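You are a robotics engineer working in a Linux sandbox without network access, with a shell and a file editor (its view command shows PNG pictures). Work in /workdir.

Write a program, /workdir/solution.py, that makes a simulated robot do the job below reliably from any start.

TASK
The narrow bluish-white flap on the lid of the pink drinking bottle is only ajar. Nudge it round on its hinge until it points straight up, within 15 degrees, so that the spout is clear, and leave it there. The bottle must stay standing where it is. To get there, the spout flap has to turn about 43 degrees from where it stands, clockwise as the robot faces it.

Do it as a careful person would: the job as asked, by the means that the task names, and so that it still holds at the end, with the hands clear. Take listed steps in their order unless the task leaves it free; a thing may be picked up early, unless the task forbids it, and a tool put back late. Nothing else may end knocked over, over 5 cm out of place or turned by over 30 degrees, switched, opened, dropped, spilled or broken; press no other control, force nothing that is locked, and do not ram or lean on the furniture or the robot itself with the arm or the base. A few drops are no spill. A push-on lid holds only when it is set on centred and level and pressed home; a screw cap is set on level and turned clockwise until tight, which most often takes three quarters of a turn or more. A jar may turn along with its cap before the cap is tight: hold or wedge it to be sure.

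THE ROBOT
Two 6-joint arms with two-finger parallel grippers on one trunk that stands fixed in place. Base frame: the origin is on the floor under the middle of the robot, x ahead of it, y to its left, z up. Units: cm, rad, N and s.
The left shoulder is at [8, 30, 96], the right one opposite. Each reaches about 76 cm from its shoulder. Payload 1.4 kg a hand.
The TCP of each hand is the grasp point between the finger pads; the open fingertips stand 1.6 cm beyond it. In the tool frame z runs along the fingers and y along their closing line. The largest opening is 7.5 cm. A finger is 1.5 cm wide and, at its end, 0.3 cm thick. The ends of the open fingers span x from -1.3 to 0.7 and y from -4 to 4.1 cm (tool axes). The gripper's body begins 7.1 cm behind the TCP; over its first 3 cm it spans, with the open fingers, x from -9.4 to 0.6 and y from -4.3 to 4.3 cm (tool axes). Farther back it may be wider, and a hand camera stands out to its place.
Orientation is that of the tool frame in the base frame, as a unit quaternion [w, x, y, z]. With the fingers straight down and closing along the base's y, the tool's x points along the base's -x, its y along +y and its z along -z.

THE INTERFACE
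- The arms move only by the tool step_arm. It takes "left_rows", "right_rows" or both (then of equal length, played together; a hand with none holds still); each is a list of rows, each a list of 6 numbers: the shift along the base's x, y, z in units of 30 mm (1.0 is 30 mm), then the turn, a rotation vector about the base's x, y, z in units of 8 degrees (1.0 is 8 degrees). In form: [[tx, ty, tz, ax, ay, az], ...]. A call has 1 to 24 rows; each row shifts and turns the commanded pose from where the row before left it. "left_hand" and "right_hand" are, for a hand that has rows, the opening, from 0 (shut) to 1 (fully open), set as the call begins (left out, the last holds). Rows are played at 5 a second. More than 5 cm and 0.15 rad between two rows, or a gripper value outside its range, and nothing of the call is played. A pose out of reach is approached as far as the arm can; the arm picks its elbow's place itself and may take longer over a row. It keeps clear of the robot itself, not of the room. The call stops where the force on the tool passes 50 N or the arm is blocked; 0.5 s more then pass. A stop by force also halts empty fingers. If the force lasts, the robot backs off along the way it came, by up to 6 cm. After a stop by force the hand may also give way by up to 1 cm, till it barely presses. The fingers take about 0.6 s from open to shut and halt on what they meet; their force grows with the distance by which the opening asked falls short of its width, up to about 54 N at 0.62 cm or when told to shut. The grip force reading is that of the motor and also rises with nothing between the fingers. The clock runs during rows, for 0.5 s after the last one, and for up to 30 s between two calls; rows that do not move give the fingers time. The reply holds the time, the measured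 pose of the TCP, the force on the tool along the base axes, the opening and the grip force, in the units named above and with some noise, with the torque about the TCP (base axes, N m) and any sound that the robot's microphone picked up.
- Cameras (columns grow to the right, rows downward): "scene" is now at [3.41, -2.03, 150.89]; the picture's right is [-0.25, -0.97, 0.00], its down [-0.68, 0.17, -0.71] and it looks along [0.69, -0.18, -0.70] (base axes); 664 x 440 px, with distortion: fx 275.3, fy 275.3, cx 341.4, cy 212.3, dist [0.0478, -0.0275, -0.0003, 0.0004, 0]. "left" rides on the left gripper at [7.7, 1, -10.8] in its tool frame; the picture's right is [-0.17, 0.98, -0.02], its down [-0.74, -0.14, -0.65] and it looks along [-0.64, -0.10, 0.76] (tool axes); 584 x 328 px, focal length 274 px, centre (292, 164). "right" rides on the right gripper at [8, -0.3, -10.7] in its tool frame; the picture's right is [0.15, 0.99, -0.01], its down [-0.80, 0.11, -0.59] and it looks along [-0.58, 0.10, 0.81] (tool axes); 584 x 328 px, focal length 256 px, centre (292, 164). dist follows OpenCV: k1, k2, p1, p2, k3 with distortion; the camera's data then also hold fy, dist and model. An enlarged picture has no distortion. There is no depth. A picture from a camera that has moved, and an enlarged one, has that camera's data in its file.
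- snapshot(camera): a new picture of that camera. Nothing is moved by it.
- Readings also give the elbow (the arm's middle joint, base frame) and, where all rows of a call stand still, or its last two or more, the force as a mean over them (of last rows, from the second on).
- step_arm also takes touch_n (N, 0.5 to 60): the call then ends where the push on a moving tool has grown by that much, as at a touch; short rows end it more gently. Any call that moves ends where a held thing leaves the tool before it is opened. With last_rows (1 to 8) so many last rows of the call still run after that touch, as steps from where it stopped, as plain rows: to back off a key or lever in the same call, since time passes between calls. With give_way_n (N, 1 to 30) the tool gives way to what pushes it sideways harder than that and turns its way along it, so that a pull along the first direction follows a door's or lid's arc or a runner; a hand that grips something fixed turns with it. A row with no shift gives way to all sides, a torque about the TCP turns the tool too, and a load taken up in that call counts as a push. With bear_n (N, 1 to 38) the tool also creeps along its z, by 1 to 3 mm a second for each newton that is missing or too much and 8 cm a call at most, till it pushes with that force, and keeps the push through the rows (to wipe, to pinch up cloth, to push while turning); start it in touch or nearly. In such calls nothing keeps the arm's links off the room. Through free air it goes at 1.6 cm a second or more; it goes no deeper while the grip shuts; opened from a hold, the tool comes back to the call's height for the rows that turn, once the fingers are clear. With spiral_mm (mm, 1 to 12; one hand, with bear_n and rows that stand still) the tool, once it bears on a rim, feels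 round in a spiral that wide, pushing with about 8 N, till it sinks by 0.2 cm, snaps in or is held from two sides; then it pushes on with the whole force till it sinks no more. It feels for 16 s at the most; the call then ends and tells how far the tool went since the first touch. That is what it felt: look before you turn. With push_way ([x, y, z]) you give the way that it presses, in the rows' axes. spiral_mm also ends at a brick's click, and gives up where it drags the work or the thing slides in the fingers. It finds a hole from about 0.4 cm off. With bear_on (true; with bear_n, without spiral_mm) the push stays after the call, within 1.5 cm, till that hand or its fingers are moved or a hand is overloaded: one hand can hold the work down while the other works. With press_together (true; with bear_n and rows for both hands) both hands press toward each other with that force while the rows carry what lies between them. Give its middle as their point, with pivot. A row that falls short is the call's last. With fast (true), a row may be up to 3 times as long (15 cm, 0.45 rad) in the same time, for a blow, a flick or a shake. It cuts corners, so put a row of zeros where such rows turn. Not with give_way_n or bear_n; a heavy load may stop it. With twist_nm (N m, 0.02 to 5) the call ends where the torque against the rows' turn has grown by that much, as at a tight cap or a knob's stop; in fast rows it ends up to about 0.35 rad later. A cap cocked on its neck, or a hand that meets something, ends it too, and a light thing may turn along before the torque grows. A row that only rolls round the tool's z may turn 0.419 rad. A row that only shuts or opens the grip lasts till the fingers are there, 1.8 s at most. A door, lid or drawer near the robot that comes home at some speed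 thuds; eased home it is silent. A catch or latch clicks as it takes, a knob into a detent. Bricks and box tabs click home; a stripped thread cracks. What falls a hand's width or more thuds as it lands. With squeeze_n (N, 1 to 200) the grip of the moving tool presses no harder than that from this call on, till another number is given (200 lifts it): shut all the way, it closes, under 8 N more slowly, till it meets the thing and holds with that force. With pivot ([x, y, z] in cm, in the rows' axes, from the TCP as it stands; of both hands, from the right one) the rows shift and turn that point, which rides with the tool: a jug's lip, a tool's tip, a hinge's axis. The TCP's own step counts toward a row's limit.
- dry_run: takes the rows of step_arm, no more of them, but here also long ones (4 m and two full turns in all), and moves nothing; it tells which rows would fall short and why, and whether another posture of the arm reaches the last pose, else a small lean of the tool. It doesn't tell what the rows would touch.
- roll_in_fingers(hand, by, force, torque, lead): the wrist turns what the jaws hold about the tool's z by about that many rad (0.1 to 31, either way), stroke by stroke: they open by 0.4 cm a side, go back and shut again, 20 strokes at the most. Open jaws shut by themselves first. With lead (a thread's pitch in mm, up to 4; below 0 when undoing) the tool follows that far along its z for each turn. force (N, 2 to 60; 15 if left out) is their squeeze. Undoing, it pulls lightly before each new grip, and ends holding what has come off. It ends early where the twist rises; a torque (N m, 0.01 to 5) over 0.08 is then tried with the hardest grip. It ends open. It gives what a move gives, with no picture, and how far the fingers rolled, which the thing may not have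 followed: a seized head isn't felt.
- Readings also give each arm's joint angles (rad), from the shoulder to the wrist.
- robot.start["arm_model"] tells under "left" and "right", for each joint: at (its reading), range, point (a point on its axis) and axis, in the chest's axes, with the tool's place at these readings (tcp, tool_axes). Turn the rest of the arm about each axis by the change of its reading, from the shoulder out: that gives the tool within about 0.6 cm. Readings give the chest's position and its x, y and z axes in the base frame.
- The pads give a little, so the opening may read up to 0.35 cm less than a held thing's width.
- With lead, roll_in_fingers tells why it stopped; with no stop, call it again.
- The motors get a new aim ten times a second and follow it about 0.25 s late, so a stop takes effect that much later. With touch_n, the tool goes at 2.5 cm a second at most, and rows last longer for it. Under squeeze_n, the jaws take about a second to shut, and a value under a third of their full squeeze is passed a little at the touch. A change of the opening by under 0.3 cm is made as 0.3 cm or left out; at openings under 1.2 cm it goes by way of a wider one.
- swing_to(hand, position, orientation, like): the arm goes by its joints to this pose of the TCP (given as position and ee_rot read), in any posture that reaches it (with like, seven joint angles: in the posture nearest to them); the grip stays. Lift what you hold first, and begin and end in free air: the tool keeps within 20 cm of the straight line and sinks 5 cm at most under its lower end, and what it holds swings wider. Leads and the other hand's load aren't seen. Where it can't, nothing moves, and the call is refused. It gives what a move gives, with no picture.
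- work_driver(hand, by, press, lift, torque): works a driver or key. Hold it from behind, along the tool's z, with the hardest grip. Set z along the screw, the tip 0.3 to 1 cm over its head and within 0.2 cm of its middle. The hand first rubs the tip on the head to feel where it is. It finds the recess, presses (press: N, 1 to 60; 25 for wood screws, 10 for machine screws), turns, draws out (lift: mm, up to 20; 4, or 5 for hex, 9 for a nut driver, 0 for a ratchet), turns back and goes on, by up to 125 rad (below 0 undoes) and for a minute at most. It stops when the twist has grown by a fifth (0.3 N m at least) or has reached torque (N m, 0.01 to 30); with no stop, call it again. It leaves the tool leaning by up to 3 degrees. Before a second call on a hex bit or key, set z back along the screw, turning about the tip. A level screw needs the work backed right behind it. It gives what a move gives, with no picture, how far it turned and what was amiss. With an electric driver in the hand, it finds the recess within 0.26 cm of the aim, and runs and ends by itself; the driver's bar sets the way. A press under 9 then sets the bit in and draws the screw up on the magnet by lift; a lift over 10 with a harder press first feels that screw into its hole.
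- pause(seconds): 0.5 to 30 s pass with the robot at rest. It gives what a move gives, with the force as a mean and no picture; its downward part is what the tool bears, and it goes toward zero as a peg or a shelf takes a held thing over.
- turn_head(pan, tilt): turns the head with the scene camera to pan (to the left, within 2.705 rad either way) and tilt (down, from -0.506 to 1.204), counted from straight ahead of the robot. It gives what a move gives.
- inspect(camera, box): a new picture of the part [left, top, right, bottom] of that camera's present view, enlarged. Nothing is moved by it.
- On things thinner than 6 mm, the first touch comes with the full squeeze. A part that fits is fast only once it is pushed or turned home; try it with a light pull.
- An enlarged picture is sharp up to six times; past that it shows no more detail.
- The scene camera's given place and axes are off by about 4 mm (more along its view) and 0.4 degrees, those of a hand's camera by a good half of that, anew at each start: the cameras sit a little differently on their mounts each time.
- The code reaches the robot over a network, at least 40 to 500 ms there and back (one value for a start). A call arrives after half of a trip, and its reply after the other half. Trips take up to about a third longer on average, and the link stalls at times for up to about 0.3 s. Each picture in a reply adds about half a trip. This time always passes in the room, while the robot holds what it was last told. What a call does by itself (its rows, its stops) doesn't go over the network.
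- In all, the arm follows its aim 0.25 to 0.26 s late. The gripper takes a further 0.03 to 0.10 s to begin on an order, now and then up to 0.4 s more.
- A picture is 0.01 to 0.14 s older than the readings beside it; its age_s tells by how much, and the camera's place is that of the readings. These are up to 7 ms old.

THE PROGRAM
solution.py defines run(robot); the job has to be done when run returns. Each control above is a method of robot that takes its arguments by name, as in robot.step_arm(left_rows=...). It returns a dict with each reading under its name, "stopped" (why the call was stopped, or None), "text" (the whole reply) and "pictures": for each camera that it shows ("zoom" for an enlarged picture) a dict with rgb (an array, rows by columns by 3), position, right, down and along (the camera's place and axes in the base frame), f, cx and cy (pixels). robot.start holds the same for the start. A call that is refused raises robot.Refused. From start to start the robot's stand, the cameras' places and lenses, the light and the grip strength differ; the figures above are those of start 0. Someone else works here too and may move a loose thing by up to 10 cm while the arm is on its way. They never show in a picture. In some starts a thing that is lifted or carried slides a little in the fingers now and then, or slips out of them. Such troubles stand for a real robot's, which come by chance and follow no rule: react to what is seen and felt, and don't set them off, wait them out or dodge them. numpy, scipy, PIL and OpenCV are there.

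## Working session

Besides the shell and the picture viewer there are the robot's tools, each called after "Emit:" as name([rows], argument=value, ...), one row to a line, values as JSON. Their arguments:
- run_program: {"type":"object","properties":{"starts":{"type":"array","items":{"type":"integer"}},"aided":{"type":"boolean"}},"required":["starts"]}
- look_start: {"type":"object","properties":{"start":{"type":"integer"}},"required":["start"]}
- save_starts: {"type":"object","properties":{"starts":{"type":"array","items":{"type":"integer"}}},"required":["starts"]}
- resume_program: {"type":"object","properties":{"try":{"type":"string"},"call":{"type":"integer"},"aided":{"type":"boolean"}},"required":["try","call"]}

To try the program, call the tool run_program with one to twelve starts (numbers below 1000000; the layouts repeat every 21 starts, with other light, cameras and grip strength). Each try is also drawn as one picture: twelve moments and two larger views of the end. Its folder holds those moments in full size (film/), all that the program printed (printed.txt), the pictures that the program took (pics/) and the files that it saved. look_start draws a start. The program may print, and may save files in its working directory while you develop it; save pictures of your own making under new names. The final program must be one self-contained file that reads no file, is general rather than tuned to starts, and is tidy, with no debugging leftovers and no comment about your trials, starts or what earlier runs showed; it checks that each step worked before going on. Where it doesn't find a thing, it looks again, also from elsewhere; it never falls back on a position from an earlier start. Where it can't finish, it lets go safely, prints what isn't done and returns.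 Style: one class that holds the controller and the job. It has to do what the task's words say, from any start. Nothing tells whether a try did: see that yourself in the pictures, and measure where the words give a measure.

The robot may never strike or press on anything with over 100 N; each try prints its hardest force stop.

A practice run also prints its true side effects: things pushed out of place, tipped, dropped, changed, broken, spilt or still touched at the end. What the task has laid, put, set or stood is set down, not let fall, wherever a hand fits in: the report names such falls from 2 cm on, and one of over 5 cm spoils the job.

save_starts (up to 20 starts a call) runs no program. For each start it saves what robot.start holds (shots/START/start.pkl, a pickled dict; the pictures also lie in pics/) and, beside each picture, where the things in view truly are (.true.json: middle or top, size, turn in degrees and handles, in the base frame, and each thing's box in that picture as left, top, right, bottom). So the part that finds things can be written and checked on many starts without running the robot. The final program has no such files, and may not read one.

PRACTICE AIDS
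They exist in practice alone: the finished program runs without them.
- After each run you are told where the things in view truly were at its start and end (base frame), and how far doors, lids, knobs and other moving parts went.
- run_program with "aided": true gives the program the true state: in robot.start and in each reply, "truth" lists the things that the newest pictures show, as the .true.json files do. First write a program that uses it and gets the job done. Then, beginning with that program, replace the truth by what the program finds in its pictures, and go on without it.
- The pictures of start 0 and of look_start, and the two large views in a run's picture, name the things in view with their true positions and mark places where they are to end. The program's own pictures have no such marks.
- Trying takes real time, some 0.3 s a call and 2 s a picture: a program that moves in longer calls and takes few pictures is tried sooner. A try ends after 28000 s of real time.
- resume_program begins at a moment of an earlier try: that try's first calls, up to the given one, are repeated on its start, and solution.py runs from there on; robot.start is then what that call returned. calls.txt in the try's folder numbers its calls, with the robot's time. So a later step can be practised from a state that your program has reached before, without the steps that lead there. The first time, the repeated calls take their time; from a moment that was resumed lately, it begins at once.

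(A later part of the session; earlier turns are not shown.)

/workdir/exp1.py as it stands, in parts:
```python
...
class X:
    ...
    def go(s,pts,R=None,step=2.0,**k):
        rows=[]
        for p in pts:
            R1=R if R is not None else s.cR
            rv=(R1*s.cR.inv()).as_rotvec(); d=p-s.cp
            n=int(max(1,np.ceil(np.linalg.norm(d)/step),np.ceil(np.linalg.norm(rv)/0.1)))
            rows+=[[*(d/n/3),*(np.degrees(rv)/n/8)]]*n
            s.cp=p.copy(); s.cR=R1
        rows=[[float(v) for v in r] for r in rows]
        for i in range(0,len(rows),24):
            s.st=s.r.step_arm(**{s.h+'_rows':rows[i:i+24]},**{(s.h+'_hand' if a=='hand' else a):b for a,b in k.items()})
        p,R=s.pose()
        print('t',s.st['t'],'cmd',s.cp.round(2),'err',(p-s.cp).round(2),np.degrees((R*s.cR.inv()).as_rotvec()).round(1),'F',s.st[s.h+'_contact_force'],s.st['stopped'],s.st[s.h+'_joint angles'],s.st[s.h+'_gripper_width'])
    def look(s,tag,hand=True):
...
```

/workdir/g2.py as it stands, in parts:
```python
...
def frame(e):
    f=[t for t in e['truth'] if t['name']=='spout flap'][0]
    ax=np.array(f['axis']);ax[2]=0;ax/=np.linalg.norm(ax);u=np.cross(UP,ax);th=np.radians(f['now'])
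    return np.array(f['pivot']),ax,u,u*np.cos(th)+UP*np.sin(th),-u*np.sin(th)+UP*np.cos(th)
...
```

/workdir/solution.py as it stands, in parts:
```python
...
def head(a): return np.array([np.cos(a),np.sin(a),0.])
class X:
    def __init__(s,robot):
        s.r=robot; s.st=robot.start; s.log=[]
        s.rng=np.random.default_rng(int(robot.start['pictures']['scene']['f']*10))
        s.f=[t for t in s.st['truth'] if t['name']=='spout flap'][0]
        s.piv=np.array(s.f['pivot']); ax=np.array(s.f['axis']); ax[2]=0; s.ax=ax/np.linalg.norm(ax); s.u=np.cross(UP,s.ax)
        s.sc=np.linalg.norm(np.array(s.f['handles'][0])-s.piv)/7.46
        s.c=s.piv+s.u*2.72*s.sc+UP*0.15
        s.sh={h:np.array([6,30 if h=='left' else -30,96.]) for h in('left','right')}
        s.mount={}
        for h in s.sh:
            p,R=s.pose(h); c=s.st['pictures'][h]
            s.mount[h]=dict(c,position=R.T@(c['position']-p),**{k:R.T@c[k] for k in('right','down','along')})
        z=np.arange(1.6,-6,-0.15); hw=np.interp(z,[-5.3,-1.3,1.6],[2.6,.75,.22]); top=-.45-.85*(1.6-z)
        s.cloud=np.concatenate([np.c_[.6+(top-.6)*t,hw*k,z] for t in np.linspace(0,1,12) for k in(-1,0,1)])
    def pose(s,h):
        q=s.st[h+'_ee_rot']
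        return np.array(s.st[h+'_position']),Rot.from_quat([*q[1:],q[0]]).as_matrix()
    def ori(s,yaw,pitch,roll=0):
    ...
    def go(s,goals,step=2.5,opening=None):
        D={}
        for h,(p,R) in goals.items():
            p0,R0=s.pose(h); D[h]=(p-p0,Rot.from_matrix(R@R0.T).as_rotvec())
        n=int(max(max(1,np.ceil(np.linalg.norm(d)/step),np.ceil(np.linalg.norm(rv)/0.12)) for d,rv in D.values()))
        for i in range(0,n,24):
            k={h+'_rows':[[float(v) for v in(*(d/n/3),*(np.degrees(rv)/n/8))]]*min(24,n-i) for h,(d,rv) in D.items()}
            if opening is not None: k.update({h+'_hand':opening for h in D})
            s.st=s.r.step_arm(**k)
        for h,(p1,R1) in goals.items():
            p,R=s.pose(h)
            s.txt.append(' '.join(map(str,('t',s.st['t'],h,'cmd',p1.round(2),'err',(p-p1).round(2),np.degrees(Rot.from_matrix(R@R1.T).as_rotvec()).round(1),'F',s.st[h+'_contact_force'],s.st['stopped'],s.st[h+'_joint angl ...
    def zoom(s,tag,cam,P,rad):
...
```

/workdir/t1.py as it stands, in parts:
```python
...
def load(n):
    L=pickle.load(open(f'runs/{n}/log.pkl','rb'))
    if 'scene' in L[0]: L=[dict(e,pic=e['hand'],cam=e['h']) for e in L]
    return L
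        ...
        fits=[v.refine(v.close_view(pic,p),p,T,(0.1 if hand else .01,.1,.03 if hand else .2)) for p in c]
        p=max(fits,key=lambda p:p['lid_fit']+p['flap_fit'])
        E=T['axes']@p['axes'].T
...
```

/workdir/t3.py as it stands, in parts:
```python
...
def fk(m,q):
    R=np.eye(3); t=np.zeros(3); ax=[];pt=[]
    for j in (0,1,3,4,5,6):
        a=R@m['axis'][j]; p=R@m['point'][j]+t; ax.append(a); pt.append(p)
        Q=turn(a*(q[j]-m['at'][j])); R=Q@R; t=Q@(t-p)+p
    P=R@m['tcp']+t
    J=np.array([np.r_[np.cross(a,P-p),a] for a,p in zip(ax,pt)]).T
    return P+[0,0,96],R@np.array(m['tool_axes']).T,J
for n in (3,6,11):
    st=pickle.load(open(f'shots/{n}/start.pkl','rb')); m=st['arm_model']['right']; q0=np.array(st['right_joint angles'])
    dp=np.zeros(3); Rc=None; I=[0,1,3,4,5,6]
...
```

```bash
cd /workdir; cat > main.py <<'EOF'
"""Nudges the spout flap of the pink drinking bottle until it points straight up.

The outline of lid and flap is fitted to the edges in the pictures. The head camera tells the
bottle's bearing, which way the flap faces and how far it is open. The working hand's camera
adds the distance and tells where the fingers truly are, which the arm's readings do not.
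The shut fingers then go in beside the flap's free end and follow its arc.
"""
import itertools

import cv2
import numpy as np
from scipy.spatial.transform import Rotation

UP = np.array([0.0, 0.0, 1.0])
DEG = np.pi / 180
HANDS = ("left", "right")

# The bottle's shape at size 1, in cm. Its frame lies in the middle of the lid's top, with x from
# the hinge to the spout. Lid profiles are (radius, height), flap profiles (along, above).
RING = np.array([(4.45, 0.0), (4.68, -0.6), (4.68, -1.55), (4.55, -1.7)])
SKIRT = np.array([(4.25, -1.7), (4.2, -3.9), (4.05, -4.3)])
RIM_INSIDE = 3.85
HINGE = np.array([-2.72, 0.0, -0.15])
FLAP_UNDER = np.array([(-0.05, -0.15), (1.9, -0.15), (2.5, 0.38), (6.9, 0.38), (7.65, 0.08)])
FLAP_OVER = np.array([(-0.05, 0.15), (1.75, 0.15), (2.35, 0.88), (7.3, 0.88), (7.75, 0.58)])
FLAP_HALF_WIDTH = 1.0
USUAL_SIZE, SIZE_SPREAD = 0.93, 0.1
LID_EDGE, FLAP_EDGE, INNER_EDGE = range(3)

# A finger in the tool frame: at each z, its thickness and its least x; its greatest x is constant.
FINGER = np.array([(-6.3, 2.7, -9.0), (-5.3, 2.6, -6.3), (-1.3, 0.75, -2.9), (1.6, 0.22, -0.45)])
FINGER_SOLE = 0.6
JOINTS = [0, 1, 3, 4, 5, 6]
JOINT_LAG = np.array([0.004, 0.014, 0.012, 0.011, 0.004, 0.003])  # rad by which friction holds each back

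UPRIGHT = 90 * DEG
WELL_UPRIGHT = 7 * DEG      # within this, no further nudge is made
STILL_UPRIGHT = 12 * DEG    # within this, the job counts as done
ATTEMPTS = 6
BELOW_TIP = 1.2             # cm from the flap's free end down to the TCP
FINGER_LEAN = 25 * DEG      # the fingers' side faces upward by this, so it lifts as it pushes
VIEW_PITCH = -0.45          # at this pitch the hand camera looks level between the fingers
FOLDED_RADIUS = 31.0        # cm from the shoulder to the TCP of an arm at rest


class FlapOpener:
    """Sight, arm control and the job. A step that does not work raises RuntimeError."""

    def __init__(self, robot):
        self.robot = robot
        self.state = robot.start
        self.head = robot.start["pictures"]["scene"]
        self.arms = {hand: self.describe_arm(hand) for hand in HANDS}
        self.fingers = self.finger_skin()
        self.bottle = None      # centre, axes, size and flap angle
        self.sightings = []     # what the hand cameras told about the bottle's size
        self.hand = None        # the hand that is away from its rest
        self.way_back = []      # shifts that take this hand clear of the bottle, last one first

    # ---------------------------------------------------------------- geometry

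    @staticmethod
    def unit(v):
        return v / np.maximum(np.linalg.norm(v, axis=-1, keepdims=True), 1e-9)

    @staticmethod
    def turn(rotvec):
        return Rotation.from_rotvec(rotvec).as_matrix()

    @staticmethod
    def rotvec(matrix):
        return Rotation.from_matrix(matrix).as_rotvec()

    @staticmethod
    def direction(yaw, pitch=0.0):
        return np.array([np.cos(yaw) * np.cos(pitch), np.sin(yaw) * np.cos(pitch), np.sin(pitch)])

    @staticmethod
    def bearing(v):
        return np.arctan2(v[1], v[0])

    def tool_axes(self, yaw, pitch, roll=0.0):
        """Axes of a tool that points that way, with its camera underneath at no roll."""
        z, y = self.direction(yaw, pitch), self.direction(yaw + np.pi / 2)
        return np.column_stack([np.cross(y, z), y, z]) @ self.turn(UP * roll)

    # ---------------------------------------------------------------- pictures

    @staticmethod
    def project(camera, points):
        rays = points - camera["position"]
        depth = np.maximum(rays @ camera["along"], 0.5)
        x, y = rays @ camera["right"] / depth, rays @ camera["down"] / depth
        if camera.get("dist") is not None:
            k1, k2 = camera["dist"][:2]
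            r2 = np.minimum(x * x + y * y, 2.5)
            x, y = np.array([x, y]) * (1 + r2 * (k1 + r2 * k2))
        return np.stack([camera["cx"] - 0.5 + camera["f"] * x,
                         camera["cy"] - 0.5 + camera.get("fy", camera["f"]) * y], -1)

    @staticmethod
    def sample(image, pixels):
        grid = pixels.reshape(-1, pixels.shape[-2], 2).astype(np.float32)
        return cv2.remap(image, grid, None, cv2.INTER_LINEAR).reshape(pixels.shape[:-1] + image.shape[2:])

    @staticmethod
    def doubled(normals):
        """Directions with their angle doubled, so that opposite ones are the same."""
        x, y = normals[..., 0], normals[..., 1]
        return np.stack([x * x - y * y, 2 * x * y], -1)

    def enlarge(self, name, camera, target, radius):
        """An enlarged picture that shows about that radius round the target."""
        height, width = camera["rgb"].shape[:2]
        depth = max((target - camera["position"]) @ camera["along"], 1.0)
        half = np.array([width, height]) * np.clip(radius * camera["f"] / depth / height, 1 / 12, 1 / 2)
        middle = np.clip(self.project(camera, target), half, [width, height] - half)
        box = [int(round(v)) for v in (*(middle - half), *(middle + half))]
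        return self.robot.inspect(camera=name, box=box)["pictures"]["zoom"]

    def hand_picture(self, target, radius):
        """An enlarged picture from the working hand, with its own fingers masked out."""
        position, axes = self.reading(self.hand)
        mount = self.arms[self.hand]["camera"]
        camera = dict(mount, position=position + axes @ mount["position"],
                      **{key: axes @ mount[key] for key in ("right", "down", "along")})
        picture = self.enlarge(self.hand, camera, target, radius)
        lens = dict(mount, **{key: picture[key] for key in ("f", "cx", "cy")})
        gap = self.state[self.hand + "_gripper_width"] / 2
        free = np.ones(picture["rgb"].shape[:2], np.float32)
        for side, i in itertools.product((-1, 1), range(len(FINGER) - 1)):
            corners = np.array([(x, side * y, z + 0.2) for z, thick, top in FINGER[i:i + 2]
                                for x in (top, FINGER_SOLE + 0.2) for y in (gap - 0.3, gap + thick + 0.3)])
            cv2.fillConvexPoly(free, cv2.convexHull(self.project(lens, corners).astype(np.int32)), 0)
        return dict(picture, free=free)

    def level_view(self, picture, target, per_cm, half):
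        """The picture redrawn upright round the target at a given scale, with its edges."""
        ray = target - picture["position"]
        along = self.unit(ray)
        right = self.unit(np.cross(along, UP))
        down = np.cross(along, right)
        nx, ny = (np.asarray(half) * per_cm).astype(int)
        view = dict(position=picture["position"], right=right, down=down, along=along, per_cm=per_cm,
                    f=per_cm * np.linalg.norm(ray), cx=nx + 0.5, cy=ny + 0.5)
        rows, columns = np.mgrid[-ny:ny + 1, -nx:nx + 1][..., None] / per_cm
        pixels = self.project(picture, target + columns * right + rows * down)
        rgb = cv2.GaussianBlur(picture["rgb"].astype(np.float32), (0, 0), max(0.4, 0.5 * picture["f"] / view["f"]))
        rgb = cv2.GaussianBlur(self.sample(rgb, pixels), (0, 0), 0.6)
        free = picture.get("free", np.ones(picture["rgb"].shape[:2], np.float32))
        seen = cv2.erode((self.sample(free, pixels) > 0.99).astype(np.float32), np.ones((7, 7), np.uint8))
        r, g, b = np.moveaxis(np.log(rgb + 40), -1, 0)
        tones = np.dstack([(r + g + b) / 3, 2.5 * (r - g), 1.5 * (b - (r + g) / 2)])
        dx, dy = (cv2.Sobel(tones, -1, *order, scale=1 / 8) * seen[..., None] for order in ((1, 0), (0, 1)))
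        power = (dx * dx + dy * dy).sum(-1)
        grain = max(0.008 ** 2, 3 * np.quantile(power[seen > 0], 0.4)) if seen.any() else 1.0
        edges = self.doubled(np.stack([dx, dy], -1)).sum(2) / (power + grain)[..., None]
        return dict(view, seen=seen, redness=r - g, dx=dx, dy=dy, grain=grain, edges=edges.astype(np.float32))

    def close_view(self, picture, pose):
        size = pose["size"]
        return self.level_view(picture, pose["centre"] + UP * size, 14 / size, (9.5 * size, 9.5 * size))

    # ---------------------------------------------------------------- the bottle's shape

    @staticmethod
    def place(pose, points):
        return pose["centre"] + pose["size"] * points @ pose["axes"].T

    @staticmethod
    def circles(profile, count=48):
        round_ = np.arange(count) * 2 * np.pi / count
        return np.array([np.c_[r * np.cos(round_), r * np.sin(round_), np.full(count, z)] for r, z in profile])

    @staticmethod
    def flap_points(profile, across, angle):
        c, s = np.cos(angle), np.sin(angle)
        return HINGE + [0, across, 0] + profile @ np.array([[c, 0, s], [-s, 0, c]])

    def silhouette(self, view, pose, solids, spacing):
        """Points round the convex solids' outlines, their outward normals, and what they cover."""
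        mask = np.zeros(view["seen"].shape, np.float32)
        points, normals = [], []
        for solid in solids:
            pixels = self.project(view, self.place(pose, solid))
            hull = cv2.convexHull(pixels.astype(np.float32), returnPoints=False)[:, 0]
            cv2.fillConvexPoly(mask, np.round(pixels[hull] * 16).astype(np.int32), 1, shift=4)
            hull = np.r_[hull, hull[0]]
            sides = np.diff(pixels[hull], axis=0)
            length = np.r_[0, np.cumsum(np.linalg.norm(sides, axis=1))]
            marks = np.arange(0.1, length[-1], spacing * view["per_cm"])
            points.append(np.column_stack([np.interp(marks, length, column) for column in solid[hull].T]))
            normals.append(self.unit(sides[np.searchsorted(length, marks) - 1])[:, ::-1] * [1, -1])
        return np.concatenate(points), np.concatenate(normals), mask

    def outline(self, view, pose, with_rim=False):
        """The edges that a bottle in this pose shows: points in its frame, normals in the view, kinds."""
        def covered(mask, points, normals, beyond):
            return self.sample(mask, self.project(view, self.place(pose, points)) + normals * beyond) > 0.5

        eye = self.unit((view["position"] - pose["centre"]) @ pose["axes"])
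        ring, ring_normals, ring_mask = self.silhouette(view, pose, [self.circles(RING).reshape(-1, 3)], 0.25)
        skirt, skirt_normals, skirt_mask = self.silhouette(view, pose, [self.circles(SKIRT).reshape(-1, 3)], 0.25)
        shown = ~covered(ring_mask, skirt, skirt_normals, 1.0) & (skirt[:, 2] < SKIRT[0, 1] - 0.05)
        skirt, skirt_normals = skirt[shown], skirt_normals[shown]
        parts = [(ring, ring_normals, np.where(covered(skirt_mask, ring, ring_normals, 1.5), INNER_EDGE, LID_EDGE)),
                 (skirt, skirt_normals, np.where(skirt[:, 2] < SKIRT[-1, 1] + 0.1, INNER_EDGE, LID_EDGE))]
        if with_rim and eye[2] > 0.2:
            for rim, least in zip(self.circles([(RIM_INSIDE, 0), RING[0]], 96), (-np.inf, 0)):
                pixels = self.project(view, self.place(pose, rim))
                normals = self.unit(np.roll(pixels, 1, 0) - np.roll(pixels, -1, 0))[:, ::-1] * [1, -1]
                shown = rim @ eye > least
                parts.append((rim[shown], normals[shown], np.full(shown.sum(), INNER_EDGE)))
        points, normals, kinds = map(np.concatenate, zip(*parts))
        if pose["angle"] is None:
            return points, normals, kinds
        corners = np.array([self.flap_points(profile, side * FLAP_HALF_WIDTH, pose["angle"])
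                            for profile in (FLAP_UNDER, FLAP_OVER) for side in (-1, 1)])
        pieces = [corners[:, i:i + 2].reshape(-1, 3) for i in range(len(FLAP_OVER) - 1)]
        flap, flap_normals, flap_mask = self.silhouette(view, pose, pieces, 0.175)
        shown = ~covered(flap_mask, flap, flap_normals, 1.5) & (flap[:, 2] > 0.15)
        if eye[2] < 0:
            shown &= ~covered(cv2.dilate(ring_mask, None), flap, flap_normals, 0)
        free = ~covered(cv2.dilate(flap_mask, None), points, normals, 0)
        return (np.r_[points[free], flap[shown]], np.r_[normals[free], flap_normals[shown]],
                np.r_[kinds[free], np.full(shown.sum(), FLAP_EDGE)])

    # ---------------------------------------------------------------- fitting the shape

    def spot_lids(self, picture, guess, slack, scales):
        """The places within slack (cm across, cm up) of the guess where the outline matches best."""
        size, radius = guess["size"], 36
        view = self.level_view(picture, guess["centre"], 4 / size, np.add(slack, radius / 4 * size))
        edges = cv2.GaussianBlur(view["edges"], (0, 0), 0.6)
        middle = self.project(view, guess["centre"])
        matches = []
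        for scale in scales:
            pose = dict(guess, size=size * scale)
            points, normals, kinds = self.outline(view, pose, with_rim=True)
            pixels = self.project(view, self.place(pose, points)) - middle + radius
            x, y = np.round(pixels).astype(int).clip(0, 2 * radius).T
            weights = np.where(kinds == INNER_EDGE, 0.5, 1.0)[:, None]
            stencil = np.zeros((2 * radius + 1, 2 * radius + 1, 2), np.float32)
            np.add.at(stencil, (y, x), self.doubled(normals) * weights / weights.sum())
            matches.append(cv2.matchTemplate(edges, stencil, cv2.TM_CCORR))
        best, which = np.max(matches, 0), np.argmax(matches, 0)
        found = []
        for _ in range(3):
            _, match, _, (x, y) = cv2.minMaxLoc(best)
            across, down = (np.array([x, y]) + radius - middle) / view["per_cm"]
            ray = guess["centre"] + across * view["right"] + down * view["down"] - view["position"]
            found.append(dict(guess, centre=view["position"] + ray / scales[which[y, x]], match=match))
            cv2.circle(best, (x, y), 4, -1.0, -1)
        return found

    def distinct(self, picture, poses, count, apart):
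        """The best matching poses that lie that far apart (cm) across the camera's view."""
        kept = []
        for pose in sorted(poses, key=lambda pose: -pose["match"]):
            ray = self.unit(pose["centre"] - picture["position"])
            if all(np.linalg.norm(np.cross(other["centre"] - pose["centre"], ray)) > apart for other in kept):
                kept.append(pose)
        return kept[:count]

    def spot_flaps(self, view, lid, yaws, angles):
        """The likeliest ways for the flap to stand on this lid: two long edges, bluer between them."""
        marks = np.array([0.8, 1.4, 2.8, 3.4, 4.0, 4.6, 5.2, 5.8, 6.4, 6.9])
        lines = [(np.c_[marks, np.interp(marks, *profile.T)], side * FLAP_HALF_WIDTH)
                 for profile in (FLAP_UNDER, FLAP_OVER) for side in (-1, 1)]
        points = np.array([[self.flap_points(*line, angle) for line in lines] for angle in angles])
        edges = cv2.GaussianBlur(view["edges"], (0, 0), 0.1 * view["per_cm"])
        scores = np.zeros((len(yaws), len(angles)))
        for i, yaw in enumerate(yaws):
            pixels = self.project(view, self.place(dict(lid, axes=lid["axes"] @ self.turn(UP * yaw)), points))
            normal = (self.unit(pixels[:, 0, -1] - pixels[:, 0, 2])[:, ::-1] * [1, -1])[:, None]
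            offsets = (pixels * normal[:, None]).sum(-1, keepdims=True)
            low, high = (np.take_along_axis(pixels, pick(offsets, 1, keepdims=True), 1)[:, 0]
                         for pick in (np.argmin, np.argmax))
            edge = ((self.sample(edges, low) + self.sample(edges, high)) * self.doubled(normal)).sum(-1) / 2
            margin = normal * 0.3 * view["per_cm"]
            beside = (self.sample(view["redness"], low - margin) + self.sample(view["redness"], high + margin)) / 2
            bluer = beside - self.sample(view["redness"], (low + high) / 2)
            scores[i] = (edge + 0.15 * np.tanh(bluer / 0.04)).mean(1)
        found = []
        for _ in range(3):
            i, j = np.unravel_index(scores.argmax(), scores.shape)
            found.append(dict(lid, axes=lid["axes"] @ self.turn(UP * yaws[i]), angle=angles[j]))
            scores[np.ix_(np.cos(yaws - yaws[i]) > np.cos(0.3), abs(angles - angles[j]) < 0.15)] = -np.inf
        return found

    def nearest_edges(self, view, pixels, normals, reach):
        """For each pixel, how far along its normal the nearest clear edge lies, and how clear it is."""
        steps = np.arange(-1.6 * reach, 1.6 * reach, 0.25)
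        lines = pixels[:, None] + steps[:, None] * normals[:, None]
        dx, dy = self.sample(view["dx"], lines), self.sample(view["dy"], lines)
        nx, ny = normals.T[..., None, None]
        across, along = np.linalg.norm(dx * nx + dy * ny, axis=-1), np.linalg.norm(dx * ny - dy * nx, axis=-1)
        peak = np.zeros(across.shape, bool)
        peak[:, 1:-1] = (across[:, 1:-1] >= across[:, :-2]) & (across[:, 1:-1] > across[:, 2:])
        strength = np.maximum(across - 1.5 * along, 0) * peak
        best = (np.sqrt(strength) * np.exp(-0.5 * (steps / reach) ** 2)).argmax(1)
        power = strength[np.arange(len(best)), best] ** 2
        return steps[best], power / (power + 0.5 * view["grain"])

    def refine(self, view, pose, expected, spread):
        """Draws the outline onto the edges, and tells how much of the lid's and the flap's lies on them.

        spread tells how far the place (cm), tilt, yaw and flap angle (rad) may well be from those expected.
        """
        per_unit = view["per_cm"] * pose["size"]
        pull = np.repeat(spread, [3, 2, 1, 1]) ** -2.0
        pose = dict(pose)
        for reach in (0.6, 0.45, 0.3, 0.2, 0.15, 0.12, 0.12):
            points, normals, kinds = self.outline(view, pose)
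            points = self.place(pose, points)
            pixels = self.project(view, points)
            miss, clear = self.nearest_edges(view, pixels, normals, reach * per_unit)
            miss /= per_unit
            seen = self.sample(view["seen"], pixels) > 0.9
            swing = np.cross(points - self.place(pose, HINGE), pose["axes"][:, 1]) * (kinds == FLAP_EDGE)[:, None]
            motions = [*np.eye(3), *(np.cross(axis, points - pose["centre"]) for axis in np.eye(3)), swing]
            slopes = np.column_stack([((self.project(view, points + 1e-3 * motion) - pixels) * normals).sum(1)
                                      for motion in motions]) / (1e-3 * per_unit)
            astray = np.r_[expected["centre"] - pose["centre"], self.rotvec(expected["axes"] @ pose["axes"].T),
                           0 if None in (pose["angle"], expected["angle"]) else expected["angle"] - pose["angle"]]
            trust = clear * seen * np.where(kinds == INNER_EDGE, 0.3, 1.0) / (0.15 + reach / 2) ** 2
            step = np.zeros(7)
            for _ in range(4):
                weighted = slopes.T * trust / (1 + ((miss - slopes @ step) / (0.4 * reach)) ** 2)
                step = np.linalg.solve(weighted @ slopes + np.diag(pull), weighted @ miss + pull * astray)
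            pose.update(centre=pose["centre"] + step[:3], axes=self.turn(step[3:6]) @ pose["axes"])
            if pose["angle"] is not None:
                pose["angle"] += step[6]
        hit = clear * seen * np.exp(-0.5 * ((miss - slopes @ step) / 0.08) ** 2)
        for name, part in (("lid_fit", kinds == LID_EDGE), ("flap_fit", kinds == FLAP_EDGE),
                           ("fit", kinds != INNER_EDGE)):
            pose[name] = hit[part].sum() / max(seen[part].sum(), 0.3 * part.sum(), 1)
        return pose

    def fit_bottle(self, picture, lids, expected, spread):
        """The best fit of lid and flap that grows from any of these places of the lid."""
        widest = min(2 * spread[2], np.pi)
        yaws = np.arange(-widest, widest, min(4 * DEG, widest))
        angles = np.arange(15, 135, 2) * DEG
        if expected["angle"] is not None:
            angles = expected["angle"] + np.linspace(-3, 3, 25) * spread[3]
        fits = []
        for lid in lids:
            view = self.close_view(picture, lid)
            lid = self.refine(view, lid, expected, spread)
            fits += [lid] if lid["angle"] is not None else []
            fits += [self.refine(view, pose, expected, spread) for pose in self.spot_flaps(view, lid, yaws, angles)]
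        return max(fits, key=lambda pose: pose["lid_fit"] + pose["flap_fit"])

    # ---------------------------------------------------------------- finding the bottle

    def bare_lid(self, centre):
        size = self.bottle["size"] if self.bottle else USUAL_SIZE
        return dict(centre=centre, axes=np.eye(3), size=size, angle=None)

    def likely_places(self, picture, distance, pitches):
        """Places all over a wide picture, at about that distance, where something looks like the lid."""
        found = []
        for yaw, pitch in itertools.product(np.arange(-40, 41, 20) * DEG, np.array(pitches) * DEG):
            ray = self.direction(self.bearing(picture["along"]) + yaw, pitch)
            found += self.spot_lids(picture, self.bare_lid(picture["position"] + distance * ray),
                                    (0.185 * distance, 0.115 * distance), 0.72 * 1.06 ** np.arange(11))
        return [pose["centre"] for pose in self.distinct(picture, found, 6, 4.0)]

    def places_to_look(self):
        """Yields ever more places for the bottle, turning the head and moving the arms for new views."""
        if self.bottle:
            yield self.bottle["centre"]
        first_pan = self.state["head pan, tilt"][0]
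        for swing in (0.0, 0.3):
            if swing:
                self.withdraw()
                self.move({hand: self.rest_pose(hand, swing * side) for hand, side in zip(HANDS, (1, -1))})
            for pan in (None, first_pan + 0.7, first_pan - 0.7):
                yield from self.likely_places(self.wide_picture(pan), 82.0, (-22, -34, -46, -58))
            self.wide_picture(first_pan)
            for hand in HANDS:
                picture = self.robot.snapshot(camera=hand)["pictures"][hand]
                yield from self.likely_places(picture, 50.0, (-16, -4, 8))[:3]

    def wide_picture(self, pan=None):
        if pan is not None:
            self.state = self.robot.turn_head(pan=float(np.clip(pan, -1.8, 1.8)), tilt=0.65)
        self.head = self.robot.snapshot(camera="scene")["pictures"]["scene"]
        return self.head

    def look_from_head(self, place):
        """The bottle as the head camera shows it near that place, or None."""
        picture = self.enlarge("scene", self.head, place + UP, 12.0)
        guess = self.bare_lid(place)
        lids = self.spot_lids(picture, guess, (10, 6), 1.05 ** np.arange(-5, 6))
        pose = self.fit_bottle(picture, lids[:2], guess, (30.0, 0.01, 10.0, 1.0))
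        return pose if min(pose["lid_fit"], pose["flap_fit"]) > 0.42 and pose["fit"] > 0.55 else None

    def survey(self):
        """Finds the bottle and the flap's angle with the head camera."""
        for place in self.places_to_look():
            pose = self.look_from_head(place)
            if pose:
                self.bottle = dict(pose, axes=self.turn(UP * self.bearing(pose["axes"][:, 0])))
                return
        raise RuntimeError("the bottle with its flap is nowhere to be seen")

    # ---------------------------------------------------------------- placing the hand by its camera

    @staticmethod
    def resized(pose, eye, size):
        """The bottle of another size that looks the same from the eye."""
        return dict(pose, size=size, centre=eye + (pose["centre"] - eye) * size / pose["size"])

    def as_read(self, pose):
        """Where the working hand's camera, going by the readings, finds a bottle in this pose."""
        arm, position = self.arms[self.hand], self.reading(self.hand)[0]
        return dict(pose, axes=arm["twist"].T @ pose["axes"],
                    centre=position + arm["twist"].T @ (pose["centre"] - position - arm["shift"]))

    def look_from_hand(self, slack, sizes=None):
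        """Finds the bottle within slack (cm) of where it should be, and from that the hand's true pose."""
        arm, bottle, eye = self.arms[self.hand], self.bottle, self.head["position"]
        expected = self.as_read(bottle)
        picture = self.hand_picture(expected["centre"] + UP, 7 + 1.3 * slack)
        lids = []
        for size in [bottle["size"]] if sizes is None else sizes:
            guess = self.as_read(self.resized(bottle, eye, size))
            lids += self.spot_lids(picture, guess, (slack, slack), 1.04 ** np.arange(-2, 3))
        lids = [self.resized(lid, picture["position"], bottle["size"]) for lid in self.distinct(picture, lids, 3, 0.8)]
        pose = self.fit_bottle(picture, [expected] + lids, expected,
                               (0.25 * slack ** 2, 0.015 * slack, 0.015 * slack, 0.15))
        if pose["fit"] < 0.42 or pose["flap_fit"] < 0.25:
            raise RuntimeError("the hand camera does not show the bottle where it was")
        position = self.reading(self.hand)[0]
        twist = bottle["axes"] @ pose["axes"].T
        sighting = dict(hand=self.hand, position=position, lever=np.linalg.norm(pose["centre"] - position),
                        shift=eye + twist @ (position - picture["position"]) - position,
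                        per_size=(bottle["centre"] - eye - twist @ (pose["centre"] - picture["position"]))
                        / bottle["size"])
        size = self.best_size(self.sightings + [sighting])
        shift = sighting["shift"] + size * sighting["per_size"]
        if np.linalg.norm(shift - arm["shift"]) > slack:
            raise RuntimeError("the bottle is no longer where it was")
        self.sightings.append(sighting)
        self.bottle = dict(self.resized(bottle, eye, size), angle=pose["angle"])
        arm.update(shift=shift, twist=twist)

    @staticmethod
    def best_size(sightings):
        """The bottle's size for which the hand's errors come out small, and alike at nearby places."""
        hand, position, lever, shift, per_size = (np.array([sighting[key] for sighting in sightings])
                                                  for key in ("hand", "position", "lever", "shift", "per_size"))
        apart = np.linalg.norm(position[:, None] - position, axis=-1)
        alike = 1.5 ** 2 * np.exp(-0.5 * (apart / 40) ** 2) * (hand[:, None] == hand)
        weighted = np.linalg.solve(alike + np.diag((0.5 + 0.02 * lever) ** 2), per_size)
        return ((USUAL_SIZE / SIZE_SPREAD ** 2 - (weighted * shift).sum())
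                / (1 / SIZE_SPREAD ** 2 + (weighted * per_size).sum()))

    # ---------------------------------------------------------------- the arms

    def reading(self, hand):
        w, x, y, z = self.state[hand + "_ee_rot"]
        return np.array(self.state[hand + "_position"]), Rotation.from_quat([x, y, z, w]).as_matrix()

    def true_pose(self):
        arm, (position, axes) = self.arms[self.hand], self.reading(self.hand)
        return position + arm["shift"], arm["twist"] @ axes

    def describe_arm(self, hand):
        """The arm's build and its camera's mount. shift and twist lead from its read pose to the true one."""
        model = {key: np.array(value) for key, value in self.robot.start["arm_model"][hand].items()}
        _, shoulder, _, elbow, forearm_end, wrist, roll = model["point"]
        position, axes = self.reading(hand)
        picture = self.robot.start["pictures"][hand]
        camera = dict(picture, position=(picture["position"] - position) @ axes,
                      **{key: picture[key] @ axes for key in ("right", "down", "along")})
        to_wrist, to_roll = (np.array([wrist, roll]) - model["tcp"]) @ model["tool_axes"].T
        return dict(model=model, camera=camera, shoulder=shoulder + self.state["chest position"],
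                    span=np.linalg.norm(elbow - shoulder) + np.linalg.norm(forearm_end - elbow),
                    wrist=np.array([to_roll[0], 0, to_wrist[2]]),
                    wrist_link=np.linalg.norm(np.cross(wrist - forearm_end, model["axis"][5])),
                    lag=np.zeros(len(JOINTS)), shift=np.zeros(3), twist=np.eye(3))

    def spare_reach(self, hand, position, axes):
        """How many cm the arm is short of full stretch at this read pose."""
        arm = self.arms[hand]
        post = np.r_[arm["model"]["point"][0][:2], arm["shoulder"][2]]
        wrist = position + axes @ arm["wrist"] - post
        outward = self.direction(self.bearing(wrist))
        link = self.unit(outward * (outward @ axes[:, 2]) + UP * axes[2, 2]) * arm["wrist_link"]
        return arm["span"] - np.linalg.norm(wrist - link - outward * np.linalg.norm(arm["shoulder"] - post))

    def jacobian(self, hand, angles):
        """The TCP's shift and turn for a turn of each joint."""
        model = self.arms[hand]["model"]
        rotation, offset, hinges = np.eye(3), np.zeros(3), []
        for joint, angle in zip(JOINTS, angles):
            axis, point = rotation @ model["axis"][joint], rotation @ model["point"][joint] + offset
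            hinges.append((axis, point))
            bend = self.turn(axis * (angle - model["at"][joint]))
            rotation, offset = bend @ rotation, bend @ (offset - point) + point
        tcp = rotation @ model["tcp"] + offset
        return np.array([np.r_[np.cross(axis, tcp - point), axis] for axis, point in hinges]).T

    def rows_for(self, hand, motion, count):
        """Rows for an even motion, with a lead for each joint that turns back against its friction."""
        arm = self.arms[hand]
        angles = np.array(self.state[hand + "_joint angles"])[JOINTS]
        per_row = np.repeat([3.0, 8 * DEG], 3)
        plain, rows = motion / count / per_row, []
        for _ in range(count):
            slopes = self.jacobian(hand, angles) / per_row[:, None]
            change = np.linalg.solve(slopes.T @ slopes + 0.01 * np.eye(6), slopes.T @ plain)
            lag = np.clip(arm["lag"] + np.clip(3 * change, -JOINT_LAG, JOINT_LAG), -JOINT_LAG, JOINT_LAG)
            rows.append((plain + slopes @ (lag - arm["lag"])).tolist())
            angles, arm["lag"] = angles + change, lag
        return rows + [[0.0] * 6]

    def move(self, goals, pace=2.5, opening=None):
        """Takes hands straight to read poses {hand: (position, axes)}, at pace cm a row."""
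        motions = {}
        for hand, (position, axes) in goals.items():
            position_now, axes_now = self.reading(hand)
            motions[hand] = np.r_[position - position_now, self.rotvec(axes @ axes_now.T)]
        count = 1 + int(max(max(np.linalg.norm(m[:3]) / pace, np.linalg.norm(m[3:]) / 0.1) for m in motions.values()))
        rows = {hand: self.rows_for(hand, motion, count) for hand, motion in motions.items()}
        for first in range(0, count, 24):
            orders = {hand + "_rows": rows[hand][first:first + 24] for hand in goals}
            if opening is not None:
                orders.update({hand + "_hand": opening for hand in goals})
            self.state = self.robot.step_arm(**orders)
            if self.state["stopped"]:
                raise RuntimeError(f"the arm was stopped ({self.state['stopped']})")

    def reach(self, position, axes, pace, opening=None):
        """Takes the working hand's TCP truly to that position, with these read axes."""
        self.move({self.hand: (position - self.arms[self.hand]["shift"], axes)}, pace, opening)

    def rest_pose(self, hand, yaw):
        """Folded back near the shoulder, where the arm hides nothing within its reach from the head."""
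        position = self.arms[hand]["shoulder"] + FOLDED_RADIUS * self.direction(yaw) + 5 * UP
        return position, self.tool_axes(yaw, VIEW_PITCH)

    def fold_arms(self):
        self.move({hand: (self.reading(hand)[0] + 7 * UP, self.reading(hand)[1]) for hand in HANDS})
        self.move({hand: self.rest_pose(hand, 0.0) for hand in HANDS})

    def withdraw(self):
        """Takes the working hand off the flap, out the way it came in, and back to its rest."""
        if self.hand is None:
            return
        while self.way_back:
            shift, (position, axes) = self.way_back.pop(), self.reading(self.hand)
            self.move({self.hand: (position + shift, axes)}, pace=np.linalg.norm(shift) / 5)
        yaw = self.bearing(self.reading(self.hand)[0] - self.arms[self.hand]["shoulder"])
        self.move({self.hand: self.rest_pose(self.hand, yaw)}, opening=1.0)
        self.hand = None

    # ---------------------------------------------------------------- planning the nudge

    @staticmethod
    def finger_skin():
        """Points on the outer sides of the shut fingers, in the tool frame."""
        z = np.arange(FINGER[-1, 0], -4.0, -0.15)
        thick, top = np.interp(z, FINGER[:, 0], FINGER[:, 1]), np.interp(z, FINGER[:, 0], FINGER[:, 2])
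        return np.concatenate([np.c_[FINGER_SOLE + (top - FINGER_SOLE) * share, side * thick, z]
                               for share in np.linspace(0, 1, 15) for side in (-1, 1)])

    def flap_face(self, angle, side):
        """The face that is pushed, in cm in the bottle's frame: side 1 opens the flap, -1 brings it back."""
        return self.bottle["size"] * self.flap_points(FLAP_UNDER if side > 0 else FLAP_OVER, 0.0, angle)

    def gap_to_flap(self, position, axes, angle, side):
        """How far fingers in this true pose can go level toward the flap till they touch; None if they miss."""
        face = self.flap_face(angle, side)
        skin = (position + self.fingers @ axes.T - self.bottle["centre"]) @ self.bottle["axes"]
        skin = skin[(abs(skin[:, 1]) < FLAP_HALF_WIDTH * self.bottle["size"]) & (skin[:, 2] < face[-1, 2])]
        return np.min(side * (skin[:, 0] - np.interp(skin[:, 2], face[:, 2], face[:, 0]))) if len(skin) else None

    def touch_point(self, stance, angle, gap=0.0):
        """The TCP's true place at which the fingers are that far from the flap at this angle."""
        axes, side = self.arms[stance["hand"]]["twist"] @ stance["axes"], stance["side"]
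        tip = self.bottle["centre"] + self.bottle["axes"] @ self.flap_face(angle, side)[-1]
        position = tip - BELOW_TIP * UP - axes[:, 2] * (FINGER[-1, 0] - stance["overlap"])
        return position + side * self.bottle["axes"][:, 0] * (gap - self.gap_to_flap(position, axes, angle, side))

    def choose_stance(self, hands):
        """The hand and its pose for the nudge: fingers as nearly along the hinge as the reach allows."""
        side = 1 if self.bottle["angle"] < UPRIGHT else -1
        away = side * self.bottle["axes"][:, 0]
        stances = []
        for hand, swing, pitch, overlap in itertools.product(hands, range(-48, 49, 6), range(-12, 19, 5),
                                                             (0.9, 0.4, -0.1)):
            arm = self.arms[hand]
            yaw = self.bearing(self.bottle["centre"] - arm["shoulder"]) + swing * DEG
            inward = self.direction(yaw)
            skew = np.arcsin(np.clip(inward @ away, -1, 1)) / DEG + 10
            stance = dict(hand=hand, side=side, inward=inward, overlap=overlap,
                          gap=1.2 / max(0.5, np.cos(max(skew, 0) * DEG)),
                          axes=self.tool_axes(yaw, pitch * DEG, FINGER_LEAN * np.sign(np.cross(away, inward)[2])))
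            ends = self.touch_point(stance, self.bottle["angle"], stance["gap"]), self.touch_point(stance, UPRIGHT)
            stance["spare"] = min(self.spare_reach(hand, end - arm["shift"], stance["axes"]) for end in ends)
            stance["cost"] = ((skew / (25 if skew > 0 else 40)) ** 2 + (swing / 40) ** 2 + ((pitch + 12) / 12) ** 2
                              + ((0.9 - overlap) / 0.25) ** 2 + (min(0, stance["spare"] - 2.0) / 0.5) ** 2
                              + (min(0, stance["spare"] - 0.4) / 0.1) ** 2 - 3 * (hand == self.hand))
            stances.append(stance)
        return min(stances, key=lambda stance: stance["cost"])

    # ---------------------------------------------------------------- the job

    def size_up(self, hand):
        """Looks at the bottle from well away with this hand, which tells its size and its distance."""
        self.hand = hand
        centre, arm = self.bottle["centre"], self.arms[hand]
        yaw = self.bearing(centre - arm["shoulder"])
        room = (centre - arm["shoulder"]) @ self.direction(yaw) - FOLDED_RADIUS
        self.reach(centre - np.clip(room, 20, 27) * self.direction(yaw) + 2 * UP,
                   self.tool_axes(yaw, VIEW_PITCH), 2.5, opening=1.0)
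        self.survey()
        if self.hand is None or np.linalg.norm(self.bottle["centre"] - centre) > 4:
            raise RuntimeError("the bottle is no longer where it was")
        self.look_from_hand(7.0, self.bottle["size"] + SIZE_SPREAD * np.linspace(-1.2, 1.2, 7))

    def go_beside_flap(self):
        """Brings the shut fingers, look by look, beside the flap's free end. Returns their stance."""
        stance = self.choose_stance([self.hand])
        beside = self.touch_point(stance, self.bottle["angle"], stance["gap"])
        before = np.r_[(beside - 12 * stance["inward"])[:2], self.bottle["centre"][2]]
        dip = np.cross(UP, stance["inward"]) * (np.arcsin(stance["axes"][2, 2]) + 15 * DEG)
        self.reach(before - 5 * stance["inward"], self.turn(dip) @ stance["axes"], 2.0, opening=0.0)
        self.look_from_hand(4.0)
        self.reach(before, self.turn(dip) @ stance["axes"], 1.2)
        self.look_from_hand(2.5)
        stance = self.choose_stance([self.hand])
        if stance["spare"] < -0.3:
            raise RuntimeError("the flap is out of reach")
        self.way_back = [-9 * stance["inward"] + 0.5 * UP]
        for short, play in ((7.5, 3.0), (5.0, 1.2), (2.5, 1.0), (0.0, 1.0)):
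            self.reach(self.touch_point(stance, self.bottle["angle"], stance["gap"]) - short * stance["inward"],
                       stance["axes"], 0.7)
            self.look_from_hand(1.5)
            miss = self.true_pose()[0] - self.touch_point(stance, self.bottle["angle"], stance["gap"])
            if np.linalg.norm(np.cross(miss, stance["inward"])) > play:
                raise RuntimeError("the fingers are off their way to the flap")
        return stance

    def sweep(self, stance):
        """Pushes the flap round in short strokes, and sees after each that it has followed."""
        side = stance["side"]
        self.way_back.append(side * self.bottle["axes"][:, 0] * (stance["gap"] + 0.6))
        self.reach(self.touch_point(stance, self.bottle["angle"], 0.3), stance["axes"], 0.3)
        gap = 0.0
        for _ in range(8):
            left = side * (UPRIGHT - self.bottle["angle"])
            if left < 2.5 * DEG:
                return
            aim = self.bottle["angle"] + side * left / np.ceil(left / (13 * DEG))
            self.reach(self.touch_point(stance, aim, gap), stance["axes"], 0.3)
            self.bottle["angle"] = aim
            self.look_from_hand(1.5)
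            gap = self.gap_to_flap(*self.true_pose(), self.bottle["angle"], side)
            if gap is None or abs(gap) > 1.5:
                raise RuntimeError("the flap does not follow the fingers")

    def nudge(self):
        self.size_up(self.choose_stance(HANDS)["hand"])
        hand = self.choose_stance(HANDS)["hand"]
        if hand != self.hand:
            self.withdraw()
            self.size_up(hand)
        self.sweep(self.go_beside_flap())

    def raise_flap(self):
        self.fold_arms()
        self.survey()
        for _ in range(ATTEMPTS):
            if abs(self.bottle["angle"] - UPRIGHT) < WELL_UPRIGHT:
                return
            try:
                self.nudge()
            except (RuntimeError, self.robot.Refused) as trouble:
                print(f"Drawing back to look again: {trouble}.")
            self.withdraw()
            self.survey()
        if abs(self.bottle["angle"] - UPRIGHT) > STILL_UPRIGHT:
            raise RuntimeError(f"it stands at {self.bottle['angle'] / DEG:.0f} degrees")

    def run(self):
        try:
            self.raise_flap()
            print(f"Done: the flap stands at {self.bottle['angle'] / DEG:.0f} degrees and the hands are clear.")
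        except (RuntimeError, self.robot.Refused) as trouble:
            print(f"Not done: the flap has not been seen upright; {trouble}.")
            try:
                self.withdraw()
            except (RuntimeError, self.robot.Refused) as hindrance:
                print(f"The hand is not back at its rest: {hindrance}.")


def run(robot):
    FlapOpener(robot).run()
EOF
cat > devwrap.py <<'EOF'


import pickle as _pk, time as _tm
np.set_printoptions(precision=2, suppress=True, linewidth=200)
class _Spy:
    def __init__(s, r): s._r = r; s.start = r.start; s.Refused = r.Refused; s.truth = r.start.get('truth'); s.t0=s.truth
    def __getattr__(s, n):
        def call(**k):
            o = getattr(s._r, n)(**k)
            if o.get('pictures') and o.get('truth') and any(t['name']=='spout flap' for t in o['truth']): s.truth = o['truth']
            return o
        return call
def _truth(tr):
    f = [t for t in tr or [] if t['name'] == 'spout flap']
    if not f: return None
    f = f[0]; ax = np.array(f['axis']); ax[2] = 0; ax /= np.linalg.norm(ax); u = np.cross(UP, ax)
    s = np.linalg.norm(np.array(f['handles'][0]) - f['pivot']) / 7.46
    A = np.c_[u, np.cross(UP, u), UP]
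    return dict(centre=np.array(f['pivot']) - s * A @ HINGE, axes=A, size=s, angle=np.radians(f['now']), pivot=np.array(f['pivot']))
class Dev(FlapOpener):
    log = []; txt = []; worst = 0; minfit=[9,9]; maxerr=0
    def say(s, *a): s.txt.append(' '.join(str(x) for x in a))
    def fit_bottle(s, picture, lids, expected, spread):
        p = super().fit_bottle(picture, lids, expected, spread)
        hand = 'free' in picture
        T = _truth(s.robot.truth)
        pic=dict(picture)
        if hand: pic['free']=pic['free'].astype(np.uint8)
        s.log.append(dict(pic=pic, hand=s.hand if hand else None, expected=expected, spread=spread, fit=p, T=T, lids=lids, state={k: v for k, v in s.state.items() if k not in ('pictures','truth','text')}, bottle=s.bottle and dict(s.bottle), eye=s.head['position']))
        mv = np.linalg.norm(T['pivot'] - _truth(s.robot.t0)['pivot']) if T else 0
        Dev.worst = max(Dev.worst, mv)
        if hand: Dev.minfit=[min(Dev.minfit[0],p['fit']),min(Dev.minfit[1],p['flap_fit'])]
        s.say('  ', 'hand' if hand else 'head', 'fit %.2f lid %.2f flap %.2f ang %.1f' % (p['fit'], p['lid_fit'], p['flap_fit'], p['angle'] / DEG),
              'true %.1f moved %.1f dyaw %.1f' % (T['angle'] / DEG, mv, s.rotvec(p['axes'] @ T['axes'].T)[2] / DEG) if T else '')
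        return p
    def look_from_hand(s, *a, **k):
        r=super().look_from_hand(*a, **k)
        arm = s.arms[s.hand]; T = _truth(s.robot.truth)
        s.say('      size %.3f' % s.bottle['size'], '(%.3f)' % T['size'] if T else '', 'shift', arm['shift'], 'twist', (s.rotvec(arm['twist']) / DEG).round(1), 'tcp', (s.true_pose()[0] - s.bottle['centre']) @ s.bottle['axes'])
        return r
    def move(s, goals, *a, **k):
        super().move(goals, *a, **k)
        for h, (p, R) in goals.items():
            e=s.reading(h)[0] - p
            if s.way_back: Dev.maxerr=max(Dev.maxerr,np.linalg.norm(e))
            s.say('t', s.state['t'], h, p, 'err', e)
    def choose_stance(s, hands):
        st = super().choose_stance(hands)
        s.last='%s skew %.0f pitch %.0f ov %.1f spare %.1f cost %.1f' % (st['hand'], np.arcsin(st['side']*st['inward'] @ s.bottle['axes'][:, 0]) / DEG, np.arcsin(st['axes'][2, 2]) / DEG, st['overlap'], st['spare'], st['cost'])
        s.say('stance', s.last)
        return st
def run(robot):
    d = Dev(_Spy(robot))
    try: d.run()
    finally:
        T = _truth(d.robot.truth)
        print(getattr(d,'last',''), '| size %.3f/%.3f' % (d.bottle['size'] if d.bottle else 0, T['size'] if T else 0), 'moved %.1f minfit %.2f %.2f maxerr %.2f' % (Dev.worst,*Dev.minfit,Dev.maxerr))
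        _pk.dump(dict(start={k: v for k, v in robot.start.items()}, log=d.log), open('log.pkl', 'wb')); open('log.txt', 'w').write('\n'.join(d.txt) + '\n')
EOF
cat main.py devwrap.py > solution.py; python3 -c "
import pickle,main,numpy as np,time
class R: start=pickle.load(open('shots/6/start.pkl','rb'))
f=main.FlapOpener(R)
print({k:v for k,v in f.arms['right'].items() if k not in('model','camera')})
f.bottle=dict(centre=np.array([76.6,-3.9,99.9]),axes=f.turn(main.UP*1.53),size=.97,angle=.7)
t=time.time();print(f.choose_stance(main.HANDS),time.time()-t)
"
```

```text
{'shoulder': array([  7.99, -30.02,  96.02]), 'span': np.float64(51.62385315102719), 'wrist': array([ -4.394594,   0.      , -16.634878]), 'wrist_link': np.float64(7.392391859757571), 'lag': array([0., 0., 0., 0., 0., 0.]), 'shift': array([0., 0., 0.]), 'twist': array([[1., 0., 0.],
       [0., 1., 0.],
       [0., 0., 1.]])}
{'hand': 'right', 'side': 1, 'inward': array([0.89225542, 0.45153102, 0.        ]), 'overlap': 0.9, 'gap': np.float64(1.548044456550637), 'axes': array([[ 0.37273373, -0.32440077,  0.86938697],
       [-0.2850276 ,  0.85158438,  0.43995831],
       [-0.88307918, -0.41178658,  0.22495105]]), 'spare': np.float64(1.1339559952624398), 'cost': np.float64(9.818948863166565)} 0.1909792423248291
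```

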